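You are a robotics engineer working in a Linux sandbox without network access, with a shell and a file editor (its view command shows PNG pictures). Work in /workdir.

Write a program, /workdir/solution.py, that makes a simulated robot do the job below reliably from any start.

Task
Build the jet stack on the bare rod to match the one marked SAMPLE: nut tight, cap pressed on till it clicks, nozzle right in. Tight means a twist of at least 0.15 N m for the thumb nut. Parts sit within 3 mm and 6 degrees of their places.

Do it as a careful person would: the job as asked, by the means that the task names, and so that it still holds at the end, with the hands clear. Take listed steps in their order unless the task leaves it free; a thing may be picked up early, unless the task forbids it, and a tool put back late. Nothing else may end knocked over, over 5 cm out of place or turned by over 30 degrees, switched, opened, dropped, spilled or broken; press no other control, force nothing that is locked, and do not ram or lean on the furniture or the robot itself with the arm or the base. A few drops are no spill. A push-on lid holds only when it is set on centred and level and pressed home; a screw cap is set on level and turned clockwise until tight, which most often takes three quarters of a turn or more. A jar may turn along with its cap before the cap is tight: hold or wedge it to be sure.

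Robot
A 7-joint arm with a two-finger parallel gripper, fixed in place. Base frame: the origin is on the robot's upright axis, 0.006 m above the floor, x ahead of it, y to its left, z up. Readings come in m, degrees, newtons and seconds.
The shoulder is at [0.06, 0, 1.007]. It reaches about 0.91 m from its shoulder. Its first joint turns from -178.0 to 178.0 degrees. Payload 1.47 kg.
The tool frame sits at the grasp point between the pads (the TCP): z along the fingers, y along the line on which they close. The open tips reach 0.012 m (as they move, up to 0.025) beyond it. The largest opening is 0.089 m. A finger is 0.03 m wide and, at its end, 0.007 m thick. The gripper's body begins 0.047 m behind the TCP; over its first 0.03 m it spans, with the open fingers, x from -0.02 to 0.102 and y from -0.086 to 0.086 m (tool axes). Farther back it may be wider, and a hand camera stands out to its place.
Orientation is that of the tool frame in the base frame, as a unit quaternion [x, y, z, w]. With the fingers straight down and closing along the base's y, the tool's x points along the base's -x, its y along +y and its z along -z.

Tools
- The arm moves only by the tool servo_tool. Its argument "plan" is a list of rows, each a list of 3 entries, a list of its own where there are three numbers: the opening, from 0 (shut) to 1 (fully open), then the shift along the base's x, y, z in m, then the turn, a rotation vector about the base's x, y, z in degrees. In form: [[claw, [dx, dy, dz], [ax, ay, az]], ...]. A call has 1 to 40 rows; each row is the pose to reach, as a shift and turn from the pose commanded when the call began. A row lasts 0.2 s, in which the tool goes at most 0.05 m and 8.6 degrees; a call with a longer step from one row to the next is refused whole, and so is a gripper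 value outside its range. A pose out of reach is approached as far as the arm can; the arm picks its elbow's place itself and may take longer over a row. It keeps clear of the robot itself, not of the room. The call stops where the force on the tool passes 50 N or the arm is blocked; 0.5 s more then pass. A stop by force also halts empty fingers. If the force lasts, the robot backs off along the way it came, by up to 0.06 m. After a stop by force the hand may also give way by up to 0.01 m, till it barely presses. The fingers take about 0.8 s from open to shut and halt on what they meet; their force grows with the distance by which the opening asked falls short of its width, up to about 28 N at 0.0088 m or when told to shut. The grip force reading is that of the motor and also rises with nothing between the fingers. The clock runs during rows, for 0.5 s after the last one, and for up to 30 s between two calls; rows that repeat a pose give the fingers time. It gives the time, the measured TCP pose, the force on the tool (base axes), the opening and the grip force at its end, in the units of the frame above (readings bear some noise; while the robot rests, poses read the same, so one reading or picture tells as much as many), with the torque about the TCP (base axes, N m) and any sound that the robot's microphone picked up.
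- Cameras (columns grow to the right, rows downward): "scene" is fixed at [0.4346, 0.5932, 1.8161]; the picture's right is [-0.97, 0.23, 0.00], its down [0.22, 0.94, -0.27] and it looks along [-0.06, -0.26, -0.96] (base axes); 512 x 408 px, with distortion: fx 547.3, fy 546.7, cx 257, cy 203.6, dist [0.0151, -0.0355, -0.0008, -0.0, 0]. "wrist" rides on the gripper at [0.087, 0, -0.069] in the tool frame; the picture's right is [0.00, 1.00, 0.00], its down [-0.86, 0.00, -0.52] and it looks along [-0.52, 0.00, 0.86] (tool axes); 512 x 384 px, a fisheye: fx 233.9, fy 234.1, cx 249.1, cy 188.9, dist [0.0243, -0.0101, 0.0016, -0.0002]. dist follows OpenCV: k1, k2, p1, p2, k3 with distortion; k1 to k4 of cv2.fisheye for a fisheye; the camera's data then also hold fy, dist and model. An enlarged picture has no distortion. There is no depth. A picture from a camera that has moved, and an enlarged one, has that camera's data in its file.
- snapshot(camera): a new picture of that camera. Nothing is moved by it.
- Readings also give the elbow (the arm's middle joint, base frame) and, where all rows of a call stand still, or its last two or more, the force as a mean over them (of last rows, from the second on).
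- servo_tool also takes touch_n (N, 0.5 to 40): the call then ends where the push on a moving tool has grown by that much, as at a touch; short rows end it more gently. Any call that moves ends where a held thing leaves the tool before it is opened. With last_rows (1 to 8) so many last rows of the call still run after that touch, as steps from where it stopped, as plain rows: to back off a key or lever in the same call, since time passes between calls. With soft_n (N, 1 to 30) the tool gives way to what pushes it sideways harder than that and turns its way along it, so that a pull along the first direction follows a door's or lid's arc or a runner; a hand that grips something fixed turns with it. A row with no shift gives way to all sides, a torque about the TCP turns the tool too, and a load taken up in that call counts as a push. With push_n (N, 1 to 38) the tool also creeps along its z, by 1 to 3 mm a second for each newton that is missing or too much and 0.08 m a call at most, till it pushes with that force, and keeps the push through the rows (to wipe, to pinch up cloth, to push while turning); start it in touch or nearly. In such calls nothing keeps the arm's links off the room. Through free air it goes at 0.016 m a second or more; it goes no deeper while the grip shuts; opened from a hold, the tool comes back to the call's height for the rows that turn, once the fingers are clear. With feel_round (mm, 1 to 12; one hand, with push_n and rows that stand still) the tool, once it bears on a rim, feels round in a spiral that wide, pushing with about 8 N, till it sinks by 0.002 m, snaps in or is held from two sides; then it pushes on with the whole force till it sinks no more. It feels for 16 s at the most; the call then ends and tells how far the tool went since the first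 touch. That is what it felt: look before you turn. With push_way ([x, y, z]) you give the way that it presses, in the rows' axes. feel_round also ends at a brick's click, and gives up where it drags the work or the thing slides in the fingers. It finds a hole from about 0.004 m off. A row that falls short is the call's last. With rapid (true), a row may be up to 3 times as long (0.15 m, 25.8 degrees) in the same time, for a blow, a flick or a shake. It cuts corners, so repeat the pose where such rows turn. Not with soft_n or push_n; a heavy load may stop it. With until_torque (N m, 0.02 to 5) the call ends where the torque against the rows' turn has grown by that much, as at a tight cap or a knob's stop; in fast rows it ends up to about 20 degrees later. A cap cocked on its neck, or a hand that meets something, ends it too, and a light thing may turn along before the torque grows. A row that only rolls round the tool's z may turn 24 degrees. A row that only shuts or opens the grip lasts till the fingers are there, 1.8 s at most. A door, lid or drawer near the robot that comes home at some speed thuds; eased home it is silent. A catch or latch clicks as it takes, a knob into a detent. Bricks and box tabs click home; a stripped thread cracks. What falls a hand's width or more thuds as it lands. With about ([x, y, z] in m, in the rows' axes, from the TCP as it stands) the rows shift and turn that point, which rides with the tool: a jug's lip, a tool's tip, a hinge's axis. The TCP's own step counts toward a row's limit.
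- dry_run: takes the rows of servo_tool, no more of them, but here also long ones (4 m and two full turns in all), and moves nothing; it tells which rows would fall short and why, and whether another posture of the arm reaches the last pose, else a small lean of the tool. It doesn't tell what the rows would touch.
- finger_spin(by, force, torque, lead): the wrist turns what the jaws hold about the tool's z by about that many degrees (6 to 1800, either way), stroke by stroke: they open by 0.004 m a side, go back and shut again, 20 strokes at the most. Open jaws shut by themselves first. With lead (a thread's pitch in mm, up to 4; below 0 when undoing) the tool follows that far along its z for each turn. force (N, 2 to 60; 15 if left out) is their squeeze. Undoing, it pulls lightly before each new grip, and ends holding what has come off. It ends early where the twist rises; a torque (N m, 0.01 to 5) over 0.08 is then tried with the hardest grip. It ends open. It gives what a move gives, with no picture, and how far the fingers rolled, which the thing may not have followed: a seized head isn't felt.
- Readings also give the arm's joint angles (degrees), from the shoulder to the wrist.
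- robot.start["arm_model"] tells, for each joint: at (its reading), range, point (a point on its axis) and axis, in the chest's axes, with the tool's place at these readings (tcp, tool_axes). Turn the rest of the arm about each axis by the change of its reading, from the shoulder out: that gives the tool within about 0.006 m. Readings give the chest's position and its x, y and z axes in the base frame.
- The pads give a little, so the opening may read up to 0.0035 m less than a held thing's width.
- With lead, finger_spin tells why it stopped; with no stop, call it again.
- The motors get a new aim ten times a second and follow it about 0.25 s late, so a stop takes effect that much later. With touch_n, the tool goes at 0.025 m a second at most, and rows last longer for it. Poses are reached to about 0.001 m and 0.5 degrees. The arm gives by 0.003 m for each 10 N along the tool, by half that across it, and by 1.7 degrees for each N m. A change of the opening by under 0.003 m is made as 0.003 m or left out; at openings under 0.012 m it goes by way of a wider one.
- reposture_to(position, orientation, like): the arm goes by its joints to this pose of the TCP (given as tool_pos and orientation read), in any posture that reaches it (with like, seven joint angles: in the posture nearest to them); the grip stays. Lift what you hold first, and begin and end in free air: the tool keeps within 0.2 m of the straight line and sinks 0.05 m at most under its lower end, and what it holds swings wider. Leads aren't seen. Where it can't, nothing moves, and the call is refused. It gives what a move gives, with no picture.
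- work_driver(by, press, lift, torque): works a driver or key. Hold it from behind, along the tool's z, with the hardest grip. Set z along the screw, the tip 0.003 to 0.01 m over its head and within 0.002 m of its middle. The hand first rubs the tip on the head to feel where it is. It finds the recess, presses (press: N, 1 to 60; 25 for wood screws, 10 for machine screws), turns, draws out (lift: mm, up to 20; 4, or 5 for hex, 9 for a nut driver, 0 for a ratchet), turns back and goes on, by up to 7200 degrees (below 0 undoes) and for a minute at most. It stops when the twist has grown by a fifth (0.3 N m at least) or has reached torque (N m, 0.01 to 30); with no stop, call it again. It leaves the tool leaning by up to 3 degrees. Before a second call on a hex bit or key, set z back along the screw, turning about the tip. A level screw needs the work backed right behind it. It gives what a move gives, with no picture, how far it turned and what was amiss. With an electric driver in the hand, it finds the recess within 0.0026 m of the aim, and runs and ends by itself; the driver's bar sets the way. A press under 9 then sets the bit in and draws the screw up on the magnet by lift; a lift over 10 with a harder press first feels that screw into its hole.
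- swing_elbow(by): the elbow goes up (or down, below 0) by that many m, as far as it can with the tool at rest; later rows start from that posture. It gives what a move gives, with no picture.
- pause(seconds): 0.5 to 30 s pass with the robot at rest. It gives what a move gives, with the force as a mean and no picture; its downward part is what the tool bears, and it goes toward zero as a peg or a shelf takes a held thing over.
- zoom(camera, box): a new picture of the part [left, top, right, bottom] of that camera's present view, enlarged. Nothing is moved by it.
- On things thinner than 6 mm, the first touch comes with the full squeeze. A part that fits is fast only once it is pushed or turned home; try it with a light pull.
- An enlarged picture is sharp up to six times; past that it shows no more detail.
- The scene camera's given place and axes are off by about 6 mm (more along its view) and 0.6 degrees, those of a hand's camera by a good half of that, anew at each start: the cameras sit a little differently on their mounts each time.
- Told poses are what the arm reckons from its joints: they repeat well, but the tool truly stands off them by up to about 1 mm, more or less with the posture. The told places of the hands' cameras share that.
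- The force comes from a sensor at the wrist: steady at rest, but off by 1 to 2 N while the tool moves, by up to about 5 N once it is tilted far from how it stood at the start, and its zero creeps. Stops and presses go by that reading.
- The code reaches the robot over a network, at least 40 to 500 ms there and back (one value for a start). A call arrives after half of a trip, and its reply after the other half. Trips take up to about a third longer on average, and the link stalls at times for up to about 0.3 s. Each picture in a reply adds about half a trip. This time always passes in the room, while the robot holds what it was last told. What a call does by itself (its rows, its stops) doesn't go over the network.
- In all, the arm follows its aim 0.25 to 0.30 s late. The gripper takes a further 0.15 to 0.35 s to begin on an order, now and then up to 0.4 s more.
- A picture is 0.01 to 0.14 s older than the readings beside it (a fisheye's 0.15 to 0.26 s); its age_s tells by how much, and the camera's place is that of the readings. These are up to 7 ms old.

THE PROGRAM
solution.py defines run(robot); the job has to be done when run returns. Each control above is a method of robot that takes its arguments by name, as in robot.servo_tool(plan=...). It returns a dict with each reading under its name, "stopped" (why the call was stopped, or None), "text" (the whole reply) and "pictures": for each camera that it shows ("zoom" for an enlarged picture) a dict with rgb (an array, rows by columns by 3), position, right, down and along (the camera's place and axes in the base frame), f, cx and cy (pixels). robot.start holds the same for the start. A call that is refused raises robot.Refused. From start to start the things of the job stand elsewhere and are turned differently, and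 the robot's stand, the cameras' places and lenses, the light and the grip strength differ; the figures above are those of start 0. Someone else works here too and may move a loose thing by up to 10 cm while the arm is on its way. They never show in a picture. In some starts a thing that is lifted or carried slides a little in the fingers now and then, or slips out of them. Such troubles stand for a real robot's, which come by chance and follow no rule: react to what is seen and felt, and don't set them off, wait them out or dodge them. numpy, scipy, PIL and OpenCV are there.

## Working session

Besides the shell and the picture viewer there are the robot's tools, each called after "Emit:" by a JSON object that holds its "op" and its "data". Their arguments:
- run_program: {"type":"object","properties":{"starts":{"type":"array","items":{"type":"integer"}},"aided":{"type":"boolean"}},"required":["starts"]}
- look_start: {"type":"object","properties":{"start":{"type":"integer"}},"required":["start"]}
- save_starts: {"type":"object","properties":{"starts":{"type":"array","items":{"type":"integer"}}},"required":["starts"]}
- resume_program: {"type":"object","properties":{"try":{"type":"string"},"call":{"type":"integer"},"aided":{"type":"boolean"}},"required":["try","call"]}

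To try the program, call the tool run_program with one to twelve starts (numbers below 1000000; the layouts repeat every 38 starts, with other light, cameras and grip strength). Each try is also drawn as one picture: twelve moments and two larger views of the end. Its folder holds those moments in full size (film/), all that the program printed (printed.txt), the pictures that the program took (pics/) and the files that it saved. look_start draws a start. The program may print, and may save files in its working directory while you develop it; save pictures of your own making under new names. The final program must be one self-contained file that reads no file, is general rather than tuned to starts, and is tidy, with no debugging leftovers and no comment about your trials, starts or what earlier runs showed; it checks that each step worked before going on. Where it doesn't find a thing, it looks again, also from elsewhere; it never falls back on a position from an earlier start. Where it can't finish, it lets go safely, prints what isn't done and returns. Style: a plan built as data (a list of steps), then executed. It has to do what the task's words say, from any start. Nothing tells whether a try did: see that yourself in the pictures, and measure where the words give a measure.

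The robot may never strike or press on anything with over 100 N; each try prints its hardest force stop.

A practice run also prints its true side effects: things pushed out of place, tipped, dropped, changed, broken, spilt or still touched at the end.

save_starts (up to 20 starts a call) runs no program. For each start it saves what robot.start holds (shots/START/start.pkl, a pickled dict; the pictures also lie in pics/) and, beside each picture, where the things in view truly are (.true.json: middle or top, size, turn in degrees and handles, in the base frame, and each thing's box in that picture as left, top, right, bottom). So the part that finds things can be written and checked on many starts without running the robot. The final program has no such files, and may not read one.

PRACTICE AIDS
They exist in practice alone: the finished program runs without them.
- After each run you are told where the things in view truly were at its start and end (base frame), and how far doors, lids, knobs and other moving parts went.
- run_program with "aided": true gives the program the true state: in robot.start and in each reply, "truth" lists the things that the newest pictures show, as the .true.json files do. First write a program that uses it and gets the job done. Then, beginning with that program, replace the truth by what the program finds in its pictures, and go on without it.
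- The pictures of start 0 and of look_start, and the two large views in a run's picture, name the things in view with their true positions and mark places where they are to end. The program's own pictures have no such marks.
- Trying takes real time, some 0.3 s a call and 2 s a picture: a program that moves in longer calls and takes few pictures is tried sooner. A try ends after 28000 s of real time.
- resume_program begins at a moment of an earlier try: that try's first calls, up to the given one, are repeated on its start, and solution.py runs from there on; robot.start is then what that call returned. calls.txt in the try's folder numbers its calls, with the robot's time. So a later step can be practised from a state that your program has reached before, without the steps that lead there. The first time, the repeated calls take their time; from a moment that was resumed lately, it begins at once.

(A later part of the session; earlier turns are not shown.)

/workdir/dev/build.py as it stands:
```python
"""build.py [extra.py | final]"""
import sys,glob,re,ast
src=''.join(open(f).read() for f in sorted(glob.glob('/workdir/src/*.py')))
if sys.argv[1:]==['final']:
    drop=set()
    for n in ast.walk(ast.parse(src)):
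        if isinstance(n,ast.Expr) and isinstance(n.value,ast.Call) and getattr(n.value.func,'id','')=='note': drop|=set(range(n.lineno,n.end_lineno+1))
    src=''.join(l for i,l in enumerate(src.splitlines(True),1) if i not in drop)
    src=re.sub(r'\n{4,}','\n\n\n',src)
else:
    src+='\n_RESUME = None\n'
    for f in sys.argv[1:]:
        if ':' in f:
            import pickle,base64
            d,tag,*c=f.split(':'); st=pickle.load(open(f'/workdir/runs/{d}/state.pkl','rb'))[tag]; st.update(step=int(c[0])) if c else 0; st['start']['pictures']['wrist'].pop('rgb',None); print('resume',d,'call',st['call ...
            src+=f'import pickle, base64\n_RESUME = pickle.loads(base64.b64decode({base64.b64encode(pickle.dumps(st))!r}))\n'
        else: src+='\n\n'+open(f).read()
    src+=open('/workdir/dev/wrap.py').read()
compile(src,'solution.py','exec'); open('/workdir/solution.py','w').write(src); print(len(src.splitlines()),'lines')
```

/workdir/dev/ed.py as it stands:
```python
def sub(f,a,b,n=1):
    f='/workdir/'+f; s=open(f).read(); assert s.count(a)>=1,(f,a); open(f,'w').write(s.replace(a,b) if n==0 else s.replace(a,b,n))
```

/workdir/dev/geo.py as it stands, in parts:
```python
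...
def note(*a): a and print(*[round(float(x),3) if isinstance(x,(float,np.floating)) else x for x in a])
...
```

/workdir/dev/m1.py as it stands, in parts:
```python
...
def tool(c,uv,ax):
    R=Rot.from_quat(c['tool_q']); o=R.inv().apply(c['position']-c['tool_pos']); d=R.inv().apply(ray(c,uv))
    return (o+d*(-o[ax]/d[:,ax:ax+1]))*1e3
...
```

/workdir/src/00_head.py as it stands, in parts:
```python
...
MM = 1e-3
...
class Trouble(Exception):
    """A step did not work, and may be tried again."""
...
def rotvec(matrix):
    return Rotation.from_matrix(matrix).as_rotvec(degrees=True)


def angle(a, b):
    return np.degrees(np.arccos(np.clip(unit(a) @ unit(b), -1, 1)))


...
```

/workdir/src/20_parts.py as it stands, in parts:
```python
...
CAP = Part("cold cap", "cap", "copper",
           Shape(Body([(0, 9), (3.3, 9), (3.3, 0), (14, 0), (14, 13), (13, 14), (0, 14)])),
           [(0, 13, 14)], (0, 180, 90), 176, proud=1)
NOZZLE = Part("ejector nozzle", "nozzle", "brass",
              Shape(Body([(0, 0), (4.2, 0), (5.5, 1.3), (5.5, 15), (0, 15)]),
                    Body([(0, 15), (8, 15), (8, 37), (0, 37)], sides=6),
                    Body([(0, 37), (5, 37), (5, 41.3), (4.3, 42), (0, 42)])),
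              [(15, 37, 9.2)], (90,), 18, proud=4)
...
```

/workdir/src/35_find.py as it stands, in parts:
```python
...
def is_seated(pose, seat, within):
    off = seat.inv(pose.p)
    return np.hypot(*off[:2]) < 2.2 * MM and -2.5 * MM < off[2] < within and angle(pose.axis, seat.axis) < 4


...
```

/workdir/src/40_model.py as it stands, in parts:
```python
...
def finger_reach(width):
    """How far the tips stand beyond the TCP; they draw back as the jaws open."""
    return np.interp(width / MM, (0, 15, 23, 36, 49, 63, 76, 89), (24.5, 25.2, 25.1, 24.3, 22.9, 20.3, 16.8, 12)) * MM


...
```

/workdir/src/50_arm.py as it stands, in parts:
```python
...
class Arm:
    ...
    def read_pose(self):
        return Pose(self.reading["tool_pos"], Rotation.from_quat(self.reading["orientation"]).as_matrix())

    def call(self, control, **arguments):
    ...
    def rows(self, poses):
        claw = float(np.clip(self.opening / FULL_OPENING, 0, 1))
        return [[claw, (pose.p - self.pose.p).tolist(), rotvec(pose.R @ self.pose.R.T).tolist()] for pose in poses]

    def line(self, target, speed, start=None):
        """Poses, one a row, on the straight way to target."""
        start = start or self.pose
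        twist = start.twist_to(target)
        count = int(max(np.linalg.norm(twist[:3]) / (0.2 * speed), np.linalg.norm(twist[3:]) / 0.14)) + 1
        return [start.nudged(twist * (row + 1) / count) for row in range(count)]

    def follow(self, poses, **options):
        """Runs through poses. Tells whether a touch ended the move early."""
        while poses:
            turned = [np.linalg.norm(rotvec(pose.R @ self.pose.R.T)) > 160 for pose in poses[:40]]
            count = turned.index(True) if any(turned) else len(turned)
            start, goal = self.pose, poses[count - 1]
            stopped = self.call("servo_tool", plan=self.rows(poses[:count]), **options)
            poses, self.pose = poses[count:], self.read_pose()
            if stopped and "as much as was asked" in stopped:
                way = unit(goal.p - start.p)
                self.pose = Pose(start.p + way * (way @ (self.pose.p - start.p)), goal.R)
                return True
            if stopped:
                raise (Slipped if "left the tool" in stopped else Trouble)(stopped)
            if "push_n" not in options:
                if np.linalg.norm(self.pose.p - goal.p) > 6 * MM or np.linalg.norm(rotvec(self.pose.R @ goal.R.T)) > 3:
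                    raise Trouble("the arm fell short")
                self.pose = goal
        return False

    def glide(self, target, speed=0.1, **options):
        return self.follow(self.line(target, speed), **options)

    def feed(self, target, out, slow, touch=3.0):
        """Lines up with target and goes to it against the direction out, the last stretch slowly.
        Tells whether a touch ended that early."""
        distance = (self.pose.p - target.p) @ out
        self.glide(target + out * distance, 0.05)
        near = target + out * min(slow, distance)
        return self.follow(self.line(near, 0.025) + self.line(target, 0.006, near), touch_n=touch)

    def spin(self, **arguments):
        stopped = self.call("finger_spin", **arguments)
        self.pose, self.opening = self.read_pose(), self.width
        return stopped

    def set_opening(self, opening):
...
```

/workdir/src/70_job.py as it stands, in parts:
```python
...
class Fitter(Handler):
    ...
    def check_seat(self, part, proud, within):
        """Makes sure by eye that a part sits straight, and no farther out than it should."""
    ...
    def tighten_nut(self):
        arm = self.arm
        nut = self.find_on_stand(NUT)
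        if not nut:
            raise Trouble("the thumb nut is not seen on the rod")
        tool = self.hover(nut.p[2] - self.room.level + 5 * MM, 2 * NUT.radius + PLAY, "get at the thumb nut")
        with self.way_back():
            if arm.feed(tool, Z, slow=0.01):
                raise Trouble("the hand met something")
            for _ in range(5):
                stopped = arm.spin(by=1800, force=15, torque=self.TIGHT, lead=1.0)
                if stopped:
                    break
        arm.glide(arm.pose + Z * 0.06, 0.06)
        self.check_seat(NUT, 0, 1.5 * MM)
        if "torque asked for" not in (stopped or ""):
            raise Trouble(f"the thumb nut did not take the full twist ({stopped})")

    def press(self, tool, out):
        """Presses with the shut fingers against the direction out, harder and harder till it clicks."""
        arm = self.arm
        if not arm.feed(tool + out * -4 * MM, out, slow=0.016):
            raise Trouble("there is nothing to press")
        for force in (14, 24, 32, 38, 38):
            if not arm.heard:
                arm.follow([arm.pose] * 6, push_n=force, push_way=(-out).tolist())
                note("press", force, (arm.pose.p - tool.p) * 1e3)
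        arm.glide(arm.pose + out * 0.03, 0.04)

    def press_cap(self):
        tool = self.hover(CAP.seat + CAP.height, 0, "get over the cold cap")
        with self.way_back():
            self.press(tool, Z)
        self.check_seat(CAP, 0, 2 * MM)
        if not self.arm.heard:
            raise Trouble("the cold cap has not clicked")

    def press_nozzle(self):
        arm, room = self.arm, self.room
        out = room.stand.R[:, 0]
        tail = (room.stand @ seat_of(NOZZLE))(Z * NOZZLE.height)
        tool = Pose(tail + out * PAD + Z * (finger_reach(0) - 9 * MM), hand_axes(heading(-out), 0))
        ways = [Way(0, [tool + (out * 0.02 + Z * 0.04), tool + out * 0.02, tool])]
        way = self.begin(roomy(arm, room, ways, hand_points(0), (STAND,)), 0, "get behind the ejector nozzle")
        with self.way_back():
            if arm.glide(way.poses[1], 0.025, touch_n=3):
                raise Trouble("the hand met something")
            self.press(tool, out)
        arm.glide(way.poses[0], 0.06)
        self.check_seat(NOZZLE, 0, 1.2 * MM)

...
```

View /workdir/view/a.png

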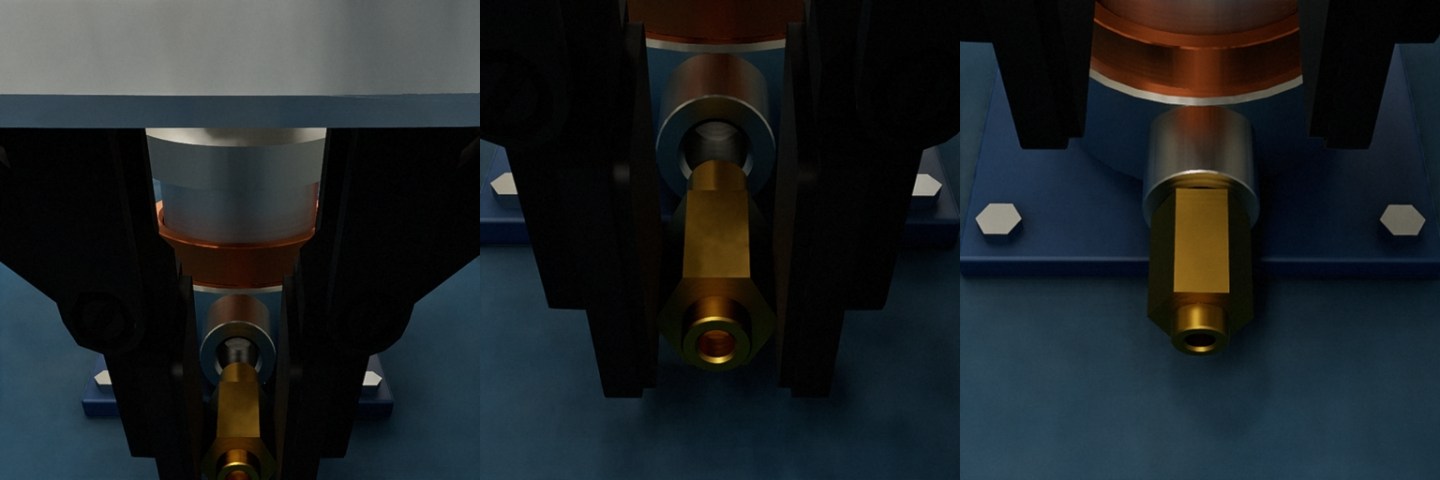

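```bash
cd /workdir && python - <<'E'
exec(open('/workdir/dev/ed.py').read())
f='src/50_arm.py'
sub(f,'''            if "push_n" not in options:
                if np.linalg.norm(self.pose.p - goal.p) > 6 * MM or np.linalg.norm(rotvec(self.pose.R @ goal.R.T)) > 3:
                    raise Trouble("the arm fell short")
                self.pose = goal
''','''            if np.linalg.norm(self.pose.p - goal.p) > 6 * MM or np.linalg.norm(rotvec(self.pose.R @ goal.R.T)) > 3:
                raise Trouble("the arm fell short")
            self.pose = goal
''')
sub(f,'''    def spin(self, **arguments):
        stopped = self.call("finger_spin", **arguments)
        self.pose, self.opening = self.read_pose(), self.width
        return stopped
''','''    def work(self, control, **arguments):
        """Runs a control that leaves the tool at a pose of its own finding. Tells why it stopped, if it did."""
        stopped = self.call(control, **arguments)
        self.pose = self.read_pose()
        return stopped
''')
f='src/70_job.py'
sub(f,'''                stopped = arm.spin(by=1800, force=15, torque=self.TIGHT, lead=1.0)
''','''                stopped = arm.work("finger_spin", by=1800, force=15, torque=self.TIGHT, lead=1.0)
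                arm.opening = arm.width
''')
s=open(f).read(); a=s.index('    def press(self'); b=s.index('    def press_cap')
s=s[:a]+'''    def press(self, tool, out, is_home):
        """Presses with the shut fingers against the direction out, harder and harder till is_home()."""
        arm = self.arm
        if not arm.feed(tool + out * -6 * MM, out, slow=0.018):
            raise Trouble("there is nothing to press")
        for force in (8, 16, 24, 32, 38, 38):
            stopped = arm.work("servo_tool", plan=arm.rows([arm.pose] * 6), push_n=force, push_way=(-out).tolist())
            note("press", force, (arm.pose.p - tool.p) @ out * 1e3)
            if stopped or is_home():
                break
        home, unsprung = is_home(), arm.pose + out * (0.015 + force * 0.8 * MM)
        arm.work("servo_tool", plan=arm.rows(arm.line(unsprung, 0.02)))
        return home

'''+s[b:]
open(f,'w').write(s)
sub(f,'''            self.press(tool, Z)
        self.check_seat(CAP, 0, 2 * MM)
        if not self.arm.heard:
            raise Trouble("the cold cap has not clicked")
''','''            if not self.press(tool, Z, lambda: self.arm.heard):
                raise Trouble("the cold cap has not clicked")
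        self.arm.glide(tool + Z * 0.045, 0.06)
        self.check_seat(CAP, 0, 2 * MM)
''')
sub(f,'''            self.press(tool, out)
''','''            if not self.press(tool, out, lambda: (arm.pose.p - tool.p) @ out < 1.2 * MM):
                raise Trouble("the ejector nozzle does not go right in")
''')
sub(f,'self.check_seat(NOZZLE, 0, 1.2 * MM)','self.check_seat(NOZZLE, 0, 2 * MM)')
sub(f,'finger_reach(0) - 9 * MM','finger_reach(0) - 11 * MM')
sub('src/35_find.py','angle(pose.axis, seat.axis) < 4','angle(pose.axis, seat.axis) < 5.5')
E
python dev/build.py
```

```text
1796 lines
```

Emit:
{"op": "run_program", "data": {"starts": [1,2,3,4,5,6,7,8,9,13], "aided": true}}

```text
start 1: the program ran to its end; ended at 869 s after 392 calls; force stops 0; side effects: none; picture: runs/022_start1/film.png
truly, at the start (base frame, m): splash ring middle [0.301, 0.04, 0.738], turned 103.0 degrees; widest chimney middle [0.31, -0.344, 0.749], turned 77.0 degrees; widest skirt middle [0.359, -0.463, 0.743], turned 71.0 degrees; wide chimney middle [0.328, -0.1, 0.747], turned -6.0 degrees; wide skirt middle [0.433, 0.104, 0.743], turned 59.0 degrees; narrow chimney middle [0.469, -0.026, 0.746], turned -144.0 degrees; narrow skirt middle [0.556, -0.372, 0.743], turned -111.0 degrees; narrowest chimney middle [0.497, -0.094, 0.745], turned -138.0 degrees; narrowest skirt middle [0.589, -0.243, 0.74], turned 129.0 degrees; ejector nozzle middle [0.482, -0.35, 0.741], turned -120.0 degrees; thumb nut middle [0.281, -0.605, 0.74], turned 93.0 degrees; cold cap middle [0.503, -0.502, 0.74], turned 12.0 degrees
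truly, at the end (base frame, m): splash ring middle [0.442, -0.245, 0.768], turned 0.0 degrees; widest chimney middle [0.442, -0.246, 0.779], turned 18.0 degrees; widest skirt middle [0.442, -0.246, 0.796], turned 94.0 degrees; wide chimney middle [0.442, -0.246, 0.814], turned -64.0 degrees; wide skirt middle [0.442, -0.246, 0.829], turned -5.0 degrees; narrow chimney middle [0.442, -0.245, 0.846], turned -177.0 degrees; narrow skirt middle [0.442, -0.246, 0.86], turned -100.0 degrees; narrowest chimney middle [0.442, -0.246, 0.876], turned -161.0 degrees; narrowest skirt middle [0.442, -0.246, 0.886], turned 176.0 degrees; ejector nozzle middle [0.43, -0.301, 0.751], turned 64.0 degrees; cold cap middle [0.442, -0.246, 0.916], turned 49.0 degrees
Looking again: the camera does not see enough
Could not put the splash ring in its place: the splash ring is not on its seat
Could not put the narrow skirt in its place: the narrow skirt is not where it was
The stack is built: nut tight, cap clicked on, nozzle right in.

start 2: the program ran to its end; ended at 906 s after 415 calls; force stops 0; side effects: none; picture: runs/022_start2/film.png
truly, at the start (base frame, m): splash ring middle [0.159, 0.389, 0.748], turned -64.0 degrees; widest chimney middle [0.152, 0.556, 0.759], turned -40.0 degrees; widest skirt middle [0.672, 0.29, 0.753], turned 78.0 degrees; wide chimney middle [0.636, 0.101, 0.757], turned 32.0 degrees; wide skirt middle [0.285, 0.539, 0.753], turned 98.0 degrees; narrow chimney middle [0.409, 0.25, 0.756], turned -79.0 degrees; narrow skirt middle [0.414, 0.348, 0.753], turned 85.0 degrees; narrowest chimney middle [0.324, 0.466, 0.755], turned 42.0 degrees; narrowest skirt middle [0.24, 0.463, 0.75], turned -138.0 degrees; ejector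 nozzle middle [0.55, 0.288, 0.751], turned -68.0 degrees; thumb nut middle [0.492, 0.348, 0.749], turned -60.0 degrees; cold cap middle [0.63, 0.18, 0.75], turned -26.0 degrees
truly, at the end (base frame, m): splash ring middle [0.419, 0.438, 0.778], turned -93.0 degrees; widest chimney middle [0.419, 0.437, 0.789], turned -74.0 degrees; widest skirt middle [0.419, 0.437, 0.806], turned 124.0 degrees; wide chimney middle [0.419, 0.437, 0.824], turned 73.0 degrees; wide skirt middle [0.418, 0.437, 0.839], turned 87.0 degrees; narrow chimney middle [0.418, 0.437, 0.856], turned -45.0 degrees; narrow skirt middle [0.419, 0.437, 0.87], turned 89.0 degrees; narrowest chimney middle [0.419, 0.437, 0.886], turned 31.0 degrees; narrowest skirt middle [0.419, 0.437, 0.896], turned -164.0 degrees; ejector nozzle middle [0.464, 0.404, 0.76], turned 138.0 degrees; cold cap middle [0.418, 0.437, 0.926], turned 8.0 degrees
Could not put the widest chimney in its place: the held thing left the tool; the commanded pose is now the measured one
Could not put the widest chimney in its place: the arm fell short
Could not put the narrow skirt in its place: the narrow skirt is not where it was
Could not tighten the thumb nut: the thumb nut did not take the full twist (it turns too hard, or the strokes slip, at about 0.19 N m)
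The stack is built: nut tight, cap clicked on, nozzle right in.

start 3: the program ran to its end; ended at 1008 s after 426 calls; force stops 0; side effects: none; picture: runs/022_start3/film.png
truly, at the start (base frame, m): splash ring middle [0.185, 0.349, 0.743], turned 115.0 degrees; widest chimney middle [0.198, 0.524, 0.754], turned -3.0 degrees; widest skirt middle [0.523, 0.077, 0.748], turned 53.0 degrees; wide chimney middle [0.414, 0.082, 0.752], turned -43.0 degrees; wide skirt middle [0.517, 0.343, 0.748], turned -52.0 degrees; narrow chimney middle [0.29, 0.389, 0.751], turned -45.0 degrees; narrow skirt middle [0.261, 0.304, 0.748], turned 15.0 degrees; narrowest chimney middle [0.353, 0.23, 0.75], turned -166.0 degrees; narrowest skirt middle [0.266, 0.17, 0.745], turned 67.0 degrees; ejector nozzle middle [0.5, 0.254, 0.746], turned -6.0 degrees; thumb nut middle [0.559, 0.151, 0.745], turned 161.0 degrees; cold cap middle [0.623, 0.232, 0.745], turned 131.0 degrees
truly, at the end (base frame, m): splash ring middle [0.392, 0.325, 0.773], turned 4.0 degrees; widest chimney middle [0.392, 0.325, 0.784], turned 62.0 degrees; widest skirt middle [0.392, 0.325, 0.801], turned 83.0 degrees; wide chimney middle [0.392, 0.325, 0.819], turned -33.0 degrees; wide skirt middle [0.392, 0.325, 0.834], turned -37.0 degrees; narrow chimney middle [0.392, 0.325, 0.851], turned -44.0 degrees; narrow skirt middle [0.392, 0.325, 0.865], turned 25.0 degrees; narrowest chimney middle [0.392, 0.325, 0.881], turned -166.0 degrees; narrowest skirt middle [0.392, 0.325, 0.891], turned 7.0 degrees; ejector nozzle middle [0.432, 0.284, 0.755], turned 145.0 degrees; cold cap middle [0.392, 0.324, 0.921], turned 155.0 degrees
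Could not put the widest chimney in its place: stopped in row 7: the held thing left the tool; the commanded pose is now the measured one
Could not put the splash ring in its place: the splash ring is not on its seat
Could not tighten the thumb nut: the thumb nut did not take the full twist (it turns too hard, or the strokes slip, at about 0.19 N m)
The stack is built: nut tight, cap clicked on, nozzle right in.

start 4: the program ran to its end; ended at 778 s after 374 calls; force stops 0; side effects: none; picture: runs/022_start4/film.png
truly, at the start (base frame, m): splash ring middle [0.273, 0.441, 0.74], turned -66.0 degrees; widest chimney middle [0.648, 0.329, 0.751], turned 145.0 degrees; widest skirt middle [0.679, 0.145, 0.745], turned 21.0 degrees; wide chimney middle [0.772, 0.006, 0.749], turned -166.0 degrees; wide skirt middle [0.58, 0.196, 0.745], turned -127.0 degrees; narrow chimney middle [0.37, 0.3, 0.748], turned 15.0 degrees; narrow skirt middle [0.836, -0.02, 0.745], turned 131.0 degrees; narrowest chimney middle [0.448, 0.242, 0.747], turned -42.0 degrees; narrowest skirt middle [0.69, 0.268, 0.742], turned 47.0 degrees; ejector nozzle middle [0.749, 0.202, 0.743], turned -44.0 degrees; thumb nut middle [0.596, 0.062, 0.741], turned -179.0 degrees; cold cap middle [0.733, 0.056, 0.742], turned 139.0 degrees
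truly, at the end (base frame, m): splash ring middle [0.56, 0.29, 0.77], turned 72.0 degrees; widest chimney middle [0.559, 0.29, 0.781], turned 173.0 degrees; widest skirt middle [0.56, 0.29, 0.798], turned 45.0 degrees; wide chimney middle [0.56, 0.291, 0.816], turned -159.0 degrees; wide skirt middle [0.559, 0.29, 0.831], turned -119.0 degrees; narrow chimney middle [0.56, 0.291, 0.848], turned -67.0 degrees; narrow skirt middle [0.56, 0.29, 0.862], turned -165.0 degrees; narrowest chimney middle [0.56, 0.29, 0.878], turned -44.0 degrees; narrowest skirt middle [0.56, 0.29, 0.888], turned 65.0 degrees; ejector nozzle middle [0.598, 0.249, 0.752], turned 155.0 degrees; cold cap middle [0.559, 0.29, 0.918], turned 162.0 degrees
The stack is built: nut tight, cap clicked on, nozzle right in.

start 5: the program ran to its end; ended at 807 s after 339 calls; force stops 0; side effects: none; picture: runs/022_start5/film.png
truly, at the start (base frame, m): splash ring middle [0.227, 0.541, 0.748], turned 148.0 degrees; widest chimney middle [0.307, 0.331, 0.759], turned -49.0 degrees; widest skirt middle [0.615, 0.007, 0.753], turned 52.0 degrees; wide chimney middle [0.395, 0.161, 0.757], turned -32.0 degrees; wide skirt middle [0.38, 0.248, 0.753], turned 55.0 degrees; narrow chimney middle [0.602, 0.296, 0.756], turned 173.0 degrees; narrow skirt middle [0.468, 0.058, 0.753], turned 63.0 degrees; narrowest chimney middle [0.706, -0.139, 0.755], turned 119.0 degrees; narrowest skirt middle [0.397, 0.389, 0.75], turned -89.0 degrees; ejector nozzle middle [0.669, 0.115, 0.751], turned -83.0 degrees; thumb nut middle [0.49, -0.041, 0.749], turned 41.0 degrees; cold cap middle [0.532, -0.149, 0.75], turned 104.0 degrees
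truly, at the end (base frame, m): splash ring middle [0.479, 0.212, 0.778], turned 88.0 degrees; widest chimney middle [0.478, 0.212, 0.789], turned -69.0 degrees; widest skirt middle [0.479, 0.212, 0.806], turned 93.0 degrees; wide chimney middle [0.479, 0.212, 0.824], turned -46.0 degrees; wide skirt middle [0.478, 0.212, 0.839], turned 46.0 degrees; narrow chimney middle [0.478, 0.213, 0.856], turned 139.0 degrees; narrow skirt middle [0.478, 0.212, 0.869], turned 79.0 degrees; narrowest chimney middle [0.478, 0.213, 0.885], turned 160.0 degrees; narrowest skirt middle [0.478, 0.212, 0.895], turned -117.0 degrees; ejector nozzle middle [0.507, 0.163, 0.76], turned 89.0 degrees; cold cap middle [0.478, 0.212, 0.926], turned 154.0 degrees
The stack is built: nut tight, cap clicked on, nozzle right in.

start 6: the program ran to its end; ended at 843 s after 375 calls; force stops 0; side effects: none; picture: runs/022_start6/film.png
truly, at the start (base frame, m): splash ring middle [0.418, 0.459, 0.752], turned 27.0 degrees; widest chimney middle [0.241, 0.606, 0.763], turned -32.0 degrees; widest skirt middle [0.61, 0.246, 0.757], turned 179.0 degrees; wide chimney middle [0.508, 0.288, 0.761], turned -17.0 degrees; wide skirt middle [0.289, 0.512, 0.757], turned -178.0 degrees; narrow chimney middle [0.46, 0.373, 0.76], turned -125.0 degrees; narrow skirt middle [0.517, 0.42, 0.757], turned 175.0 degrees; narrowest chimney middle [0.679, 0.494, 0.759], turned 138.0 degrees; narrowest skirt middle [0.382, 0.373, 0.754], turned -159.0 degrees; ejector nozzle middle [0.715, 0.306, 0.755], turned -77.0 degrees; thumb nut middle [0.724, 0.184, 0.753], turned -152.0 degrees; cold cap middle [0.799, 0.017, 0.754], turned -118.0 degrees
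truly, at the end (base frame, m): splash ring middle [0.604, 0.348, 0.782], turned -5.0 degrees; widest chimney middle [0.604, 0.348, 0.793], turned -93.0 degrees; widest skirt middle [0.604, 0.348, 0.81], turned 163.0 degrees; wide chimney middle [0.604, 0.348, 0.828], turned -33.0 degrees; wide skirt middle [0.604, 0.348, 0.843], turned 126.0 degrees; narrow chimney middle [0.604, 0.348, 0.86], turned -151.0 degrees; narrow skirt middle [0.604, 0.348, 0.873], turned 144.0 degrees; narrowest chimney middle [0.604, 0.348, 0.889], turned 152.0 degrees; narrowest skirt middle [0.604, 0.348, 0.899], turned -176.0 degrees; ejector nozzle middle [0.643, 0.307, 0.764], turned 163.0 degrees; cold cap middle [0.603, 0.348, 0.93], turned -105.0 degrees
Could not put the splash ring in its place: the splash ring is not on its seat
The stack is built: nut tight, cap clicked on, nozzle right in.

start 7: the program ran to its end; ended at 872 s after 428 calls; force stops 0; side effects: none; picture: runs/022_start7/film.png
truly, at the start (base frame, m): splash ring middle [0.022, 0.531, 0.739], turned -135.0 degrees; widest chimney middle [-0.055, 0.579, 0.75], turned -138.0 degrees; widest skirt middle [0.485, 0.417, 0.744], turned -136.0 degrees; wide chimney middle [0.201, 0.252, 0.748], turned 59.0 degrees; wide skirt middle [0.077, 0.377, 0.744], turned -82.0 degrees; narrow chimney middle [0.156, 0.445, 0.747], turned 81.0 degrees; narrow skirt middle [0.383, 0.413, 0.744], turned 87.0 degrees; narrowest chimney middle [0.211, 0.512, 0.746], turned 15.0 degrees; narrowest skirt middle [0.119, 0.525, 0.741], turned 88.0 degrees; ejector nozzle middle [0.391, 0.298, 0.742], turned 7.0 degrees; thumb nut middle [0.527, 0.212, 0.741], turned -95.0 degrees; cold cap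 middle [0.557, 0.263, 0.741], turned 49.0 degrees
truly, at the end (base frame, m): splash ring middle [0.265, 0.416, 0.769], turned 18.0 degrees; widest chimney middle [0.265, 0.416, 0.78], turned 165.0 degrees; widest skirt middle [0.265, 0.416, 0.797], turned -100.0 degrees; wide chimney middle [0.265, 0.416, 0.815], turned 43.0 degrees; wide skirt middle [0.265, 0.416, 0.83], turned -48.0 degrees; narrow chimney middle [0.265, 0.416, 0.847], turned 69.0 degrees; narrow skirt middle [0.265, 0.416, 0.861], turned 100.0 degrees; narrowest chimney middle [0.265, 0.416, 0.877], turned 28.0 degrees; narrowest skirt middle [0.265, 0.416, 0.887], turned 58.0 degrees; ejector nozzle middle [0.313, 0.386, 0.751], turned 148.0 degrees; cold cap middle [0.265, 0.416, 0.917], turned 86.0 degrees
Could not put the widest skirt in its place: the widest skirt is not in the fingers
Could not put the wide chimney in its place: the wide chimney is not where it was
Could not tighten the thumb nut: the thumb nut did not take the full twist (it turns too hard, or the strokes slip, at about 0.20 N m)
The stack is built: nut tight, cap clicked on, nozzle right in.

start 8: the program ran to its end; ended at 921 s after 426 calls; force stops 0; side effects: none; picture: runs/022_start8/film.png
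truly, at the start (base frame, m): splash ring middle [0.242, 0.419, 0.751], turned -168.0 degrees; widest chimney middle [0.312, 0.49, 0.762], turned 129.0 degrees; widest skirt middle [0.597, 0.052, 0.756], turned 177.0 degrees; wide chimney middle [0.727, 0.034, 0.76], turned -90.0 degrees; wide skirt middle [0.366, 0.168, 0.756], turned 5.0 degrees; narrow chimney middle [0.492, 0.139, 0.759], turned 176.0 degrees; narrow skirt middle [0.598, 0.224, 0.756], turned 11.0 degrees; narrowest chimney middle [0.494, 0.028, 0.758], turned -3.0 degrees; narrowest skirt middle [0.344, 0.385, 0.753], turned -105.0 degrees; ejector nozzle middle [0.646, 0.173, 0.754], turned -55.0 degrees; thumb nut middle [0.675, -0.025, 0.753], turned -122.0 degrees; cold cap middle [0.818, 0.05, 0.753], turned 95.0 degrees
truly, at the end (base frame, m): splash ring middle [0.484, 0.268, 0.781], turned 167.0 degrees; widest chimney middle [0.484, 0.268, 0.792], turned 91.0 degrees; widest skirt middle [0.484, 0.267, 0.809], turned -137.0 degrees; wide chimney middle [0.485, 0.268, 0.827], turned -33.0 degrees; wide skirt middle [0.484, 0.268, 0.842], turned 26.0 degrees; narrow chimney middle [0.485, 0.267, 0.859], turned -178.0 degrees; narrow skirt middle [0.484, 0.268, 0.873], turned 23.0 degrees; narrowest chimney middle [0.485, 0.268, 0.889], turned 23.0 degrees; narrowest skirt middle [0.484, 0.268, 0.899], turned -128.0 degrees; ejector nozzle middle [0.525, 0.229, 0.763], turned 160.0 degrees; cold cap middle [0.484, 0.268, 0.929], turned 146.0 degrees
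Could not put the wide skirt in its place: stopped in row 6: the held thing left the tool; the commanded pose is now the measured one
Could not put the wide skirt in its place: stopped in row 24: the held thing left the tool; the commanded pose is now the measured one
The stack is built: nut tight, cap clicked on, nozzle right in.

start 9: the program ran to its end; ended at 917 s after 399 calls; force stops 0; side effects: none; picture: runs/022_start9/film.png
truly, at the start (base frame, m): splash ring middle [0.262, 0.326, 0.742], turned 114.0 degrees; widest chimney middle [0.282, 0.234, 0.753], turned -72.0 degrees; widest skirt middle [0.51, -0.131, 0.747], turned 56.0 degrees; wide chimney middle [0.518, -0.022, 0.751], turned -135.0 degrees; wide skirt middle [0.511, 0.213, 0.747], turned 95.0 degrees; narrow chimney middle [0.209, 0.541, 0.75], turned 116.0 degrees; narrow skirt middle [0.561, 0.317, 0.747], turned 50.0 degrees; narrowest chimney middle [0.621, 0.068, 0.749], turned -86.0 degrees; narrowest skirt middle [0.348, 0.526, 0.744], turned -37.0 degrees; ejector nozzle middle [0.631, 0.207, 0.745], turned -81.0 degrees; thumb nut middle [0.434, 0.103, 0.744], turned -82.0 degrees; cold cap middle [0.56, 0.087, 0.744], turned 9.0 degrees
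truly, at the end (base frame, m): splash ring middle [0.418, 0.28, 0.772], turned 121.0 degrees; widest chimney middle [0.418, 0.281, 0.783], turned -34.0 degrees; widest skirt middle [0.418, 0.281, 0.8], turned 119.0 degrees; wide chimney middle [0.418, 0.281, 0.818], turned -97.0 degrees; wide skirt middle [0.418, 0.281, 0.833], turned 103.0 degrees; narrow chimney middle [0.418, 0.281, 0.85], turned 85.0 degrees; narrow skirt middle [0.418, 0.281, 0.864], turned 93.0 degrees; narrowest chimney middle [0.418, 0.281, 0.88], turned -54.0 degrees; narrowest skirt middle [0.418, 0.281, 0.89], turned -68.0 degrees; ejector nozzle middle [0.448, 0.233, 0.754], turned 124.0 degrees; cold cap middle [0.418, 0.281, 0.92], turned 32.0 degrees
The stack is built: nut tight, cap clicked on, nozzle right in.

start 13: the program ran to its end; ended at 942 s after 432 calls; force stops 0; side effects: none; picture: runs/022_start13/film.png
truly, at the start (base frame, m): splash ring middle [0.277, 0.528, 0.743], turned 158.0 degrees; widest chimney middle [0.329, 0.325, 0.754], turned 39.0 degrees; widest skirt middle [0.639, 0.362, 0.748], turned -109.0 degrees; wide chimney middle [0.657, 0.035, 0.752], turned 70.0 degrees; wide skirt middle [0.436, 0.187, 0.748], turned -92.0 degrees; narrow chimney middle [0.387, 0.26, 0.751], turned 117.0 degrees; narrow skirt middle [0.548, 0.002, 0.748], turned 177.0 degrees; narrowest chimney middle [0.403, 0.317, 0.75], turned 180.0 degrees; narrowest skirt middle [0.43, 0.633, 0.745], turned -96.0 degrees; ejector nozzle middle [0.733, 0.168, 0.746], turned -28.0 degrees; thumb nut middle [0.531, 0.069, 0.745], turned -135.0 degrees; cold cap middle [0.673, -0.056, 0.745], turned 116.0 degrees
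truly, at the end (base frame, m): splash ring middle [0.528, 0.265, 0.773], turned 114.0 degrees; widest chimney middle [0.528, 0.265, 0.784], turned 45.0 degrees; widest skirt middle [0.528, 0.265, 0.801], turned -158.0 degrees; wide chimney middle [0.528, 0.265, 0.819], turned 101.0 degrees; wide skirt middle [0.527, 0.265, 0.834], turned -102.0 degrees; narrow chimney middle [0.528, 0.265, 0.851], turned 143.0 degrees; narrow skirt middle [0.527, 0.265, 0.865], turned -147.0 degrees; narrowest chimney middle [0.528, 0.265, 0.881], turned 165.0 degrees; narrowest skirt middle [0.527, 0.265, 0.891], turned -150.0 degrees; ejector nozzle middle [0.556, 0.217, 0.756], turned 129.0 degrees; cold cap middle [0.527, 0.265, 0.921], turned 152.0 degrees
The stack is built: nut tight, cap clicked on, nozzle right in.
```

```bash
cd /workdir; grep -h cpu runs/022*/log.txt | tr '\n' ' '; echo; for s in 1 3 6 4; do echo "== $s"; dev/lg 022_start$s 'STEP put the splash' | sed '/STEP put the widest skirt/,$d' | grep -v '^ #' | grep -v '^ ?' | grep -v '^scan'; done; for s in 2 3 7 4; do echo "== $s"; dev/lg 022_start$s 'STEP tighten' | sed '/STEP put the cold/,$d' | grep -e finger_spin -e seated -e 'on stand' | sed 's/{by.*1.0}//'; done
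```

```text
cpu 80.2383 cpu 62.9269 cpu 83.3186 cpu 95.095 cpu 53.764 cpu 49.2286 cpu 84.4777 cpu 87.8439 cpu 88.5508 cpu 51.6447 
== 1
STEP put the splash ring in its place
MARK 72 72
begin get at the splash ring 2.6684 0.0126 39.0
pick splash ring 0.6685 [ 0.65 -1.16 0.34] lean 0.0
held splash ring 0.7424 shift [-0.59 -0.03 0.19] turn [ 0.2 -0.35 -0.16] w 58.8
begin get to the stand 0.078 0.04 38.6505
stand 0.6331 [ 0. 0.33 -0.43]
held splash ring 0.7447 shift [-0.14 0.01 0.16] turn [-0.01 0.03 0.01] w 58.8
offer splash ring [0. 0. 0.] [-0.02 0.06 -0.36]
seated splash ring 0.0 [-1.07 -0.25 -0.2 ] 0.7332
on stand splash ring 0.4994 [-0.64 -0.43 -0.24] 0.6653
on stand splash ring 0.4983 [ 0.07 -0.08 -0.89] 1.3654
PRINT Could not put the splash ring in its place: the splash ring is not on its seat
STEP put the splash ring in its place
MARK 99 99
on stand splash ring 0.4942 [-0.77 -0.45 -0.41] 0.7088
on stand splash ring 0.5059 [ 0.32 0.26 -0.85] 1.3922
== 3
STEP put the splash ring in its place
MARK 113 113
begin get at the splash ring 2.6658 0.0126 39.0
pick splash ring 0.7242 [1.41 0.74 0.36] lean 0.0
held splash ring 0.7438 shift [-0.82 0.04 1.15] turn [ 0.06 0.11 -0.05] w 58.9
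begin get to the stand 0.0806 0.04 39.1136
stand 0.7214 [ 0.41 -0.77 0.29]
held splash ring 0.8218 shift [ 0.36 0.2 -0.42] turn [ 0.06 0.11 -0.05] w 58.9
offer splash ring [0. 0. 0.] [ 0.27 0.74 -0.14]
seated splash ring 0.0 [0.21 0.97 0.34] 0.5718
on stand splash ring 0.4932 [0.05 0.79 0.33] 0.4868
on stand splash ring 0.4852 [-0.54 1.1 0.37] 0.4999
PRINT Could not put the splash ring in its place: the splash ring is not on its seat
STEP put the splash ring in its place
MARK 140 140
on stand splash ring 0.5004 [-0. 0.78 0.14] 0.4315
== 6
STEP put the splash ring in its place
MARK 64 64
begin get at the splash ring 2.6375 0.0126 39.0
pick splash ring 0.6506 [-0.13 -0.31 -0.41] lean 0.0
held splash ring 0.8211 shift [ 0.13 -0.17 0.2 ] turn [ 0.16 0.26 -0.13] w 58.8
begin get to the stand 0.2837 0.022 39.2645
stand 0.6863 [ 0.05 0.26 -0.15]
held splash ring 0.8336 shift [ 0.12 -0.05 -0.08] turn [-0.02 0.08 0.01] w 58.8
offer splash ring [0. 0. 0.] [0.39 0.93 0. ]
seated splash ring 0.384 [-0.01 1.35 -0.22] 0.3581
on stand splash ring 0.4982 [0.43 0.9 0.29] 0.2035
on stand splash ring 0.4756 [0.05 0.93 0.2 ] 0.2731
PRINT Could not put the splash ring in its place: the splash ring is not on its seat
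STEP put the splash ring in its place
MARK 91 91
on stand splash ring 0.5013 [0.52 0.91 0.33] 0.1966
== 4
STEP put the splash ring in its place
MARK 65 65
begin get at the splash ring 2.6499 0.0126 39.0
pick splash ring 0.6902 [0.33 0.34 0.16] lean 0.0
held splash ring 0.7916 shift [ 0.55 -0.35 0.53] turn [-0.21 -0.24 0.17] w 58.9
begin get to the stand 0.138 0.04 38.7594
stand 0.7076 [-0.04 -0.34 0.56]
held splash ring 0.7962 shift [-0.01 -0. -0.05] turn [ 0.01 -0.03 -0.01] w 58.9
offer splash ring [0. 0. 0.] [ 0.13 0.25 -0.52]
seated splash ring 0.3539 [ 0.67 -0.09 0.35] 0.5065
on stand splash ring 0.5276 [0.28 0.17 0.07] 0.8892
== 2
on stand thumb nut 0.6926 [ 0.06 -0.17 6.5 ] 0.9202
 #322 finger_spin  t 656.5 p [418.7 437.8 937.5] F [ 0.1 -0.3 0.9] w 32.3 0.1 {fingers rolled: 1110.0, strokes: 7} 
 #323 finger_spin  t 716.6 p [418.3 437.5 934.7] F [-0.1 -0.1 0.8] w 32.8 0.0 {fingers rolled: 900.0, strokes: 6} 
 #324 finger_spin  t 741.4 p [418.1 437.8 934. ] F [ 0.3 -0.4 1.3] w 32.8 0.1 {fingers rolled: 140.0, strokes: 3} STOP it turns too hard, or the strokes slip, at about 0.19 N
seated thumb nut 0.5188 [-0.18 -0.27 1.24] 0.925
on stand thumb nut 0.6594 [ 0.02 -0.17 0.39] 0.8617
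 #336 finger_spin  t 779.4 p [418.7 437.6 933.9] F [ 0. -0.2 1. ] w 32.8 0.1 {fingers rolled: 39.0, strokes: 3} STOP the twist at the wrist rose to the torque asked for
seated thumb nut 0.5147 [-0.35 -0.03 1.05] 1.2161
== 3
on stand thumb nut 0.6866 [ 0.04 -0.05 5.68] 0.3507
 #338 finger_spin  t 734.0 p [391.8 323.9 931.4] F [0. 0.5 0.4] w 32.8 0.1 {fingers rolled: 930.0, strokes: 6} 
 #339 finger_spin  t 794.6 p [391.9 324.7 928.5] F [-0.2 0.5 0.2] w 32.8 0.0 {fingers rolled: 900.0, strokes: 6} 
 #340 finger_spin  t 830.8 p [391.6 324.1 927.4] F [-0.1 0.3 0.2] w 32.8 0.0 {fingers rolled: 320.0, strokes: 4} STOP it turns too hard, or the strokes slip, at about 0.19 N 
seated thumb nut 0.5175 [ 0.56 -0.16 -0.38] 0.8436
on stand thumb nut 0.6645 [ 0.23 0.02 -0.28] 0.3518
 #352 finger_spin  t 873.4 p [391.5 324.6 928.2] F [-0.2 0.3 0. ] w 32.8 0.0 {fingers rolled: 84.0, strokes: 3} STOP the twist at the wrist rose to the torque asked for
seated thumb nut 0.5239 [0.28 0.67 0.64] 0.9707
== 7
on stand thumb nut 0.6843 [-0.1 0.34 5.69] 0.281
 #327 finger_spin  t 610.6 p [265.1 416.2 927.3] F [-0.3 0. 0.5] w 32.6 0.1 {fingers rolled: 930.0, strokes: 6} 
 #328 finger_spin  t 671.6 p [265.4 416.2 924.3] F [-0.1 -0.1 0.6] w 32.6 0.0 {fingers rolled: 900.0, strokes: 6} 
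 #329 finger_spin  t 708.3 p [265.4 415.8 923.3] F [-0.1 0.2 0.5] w 32.6 0.0 {fingers rolled: 320.0, strokes: 4} STOP it turns too hard, or the strokes slip, at about 0.20 N 
seated thumb nut 0.4985 [ 0.34 -0.14 -0.14] 0.6813
on stand thumb nut 0.6466 [ 0.37 -0.34 0.31] 0.5556
 #341 finger_spin  t 743.9 p [265.1 415.9 924.5] F [-0.3 0.1 0.1] w 32.6 0.1 {fingers rolled: 16.0, strokes: 2} STOP the twist at the wrist rose to the torque asked for
seated thumb nut 0.5279 [0.64 0.57 0.65] 1.0983
== 4
on stand thumb nut 0.6988 [-0.26 0.05 5.54] 0.604
 #283 finger_spin  t 531.8 p [559.5 290.3 926.6] F [0.1 0. 0. ] w 32.6 0.1 {fingers rolled: 960.0, strokes: 6} 
 #284 finger_spin  t 591.5 p [559.8 289.9 924.9] F [-0.3 -0.2 0.2] w 32.6 0.1 {fingers rolled: 900.0, strokes: 6} 
 #285 finger_spin  t 634.8 p [560.2 290.1 924.3] F [-0.3 -0.2 0.4] w 32.6 0.0 {fingers rolled: 295.0, strokes: 5} STOP the twist at the wrist rose to the torque asked for
seated thumb nut 0.5266 [-0.68 0.33 0.13] 0.5187
```

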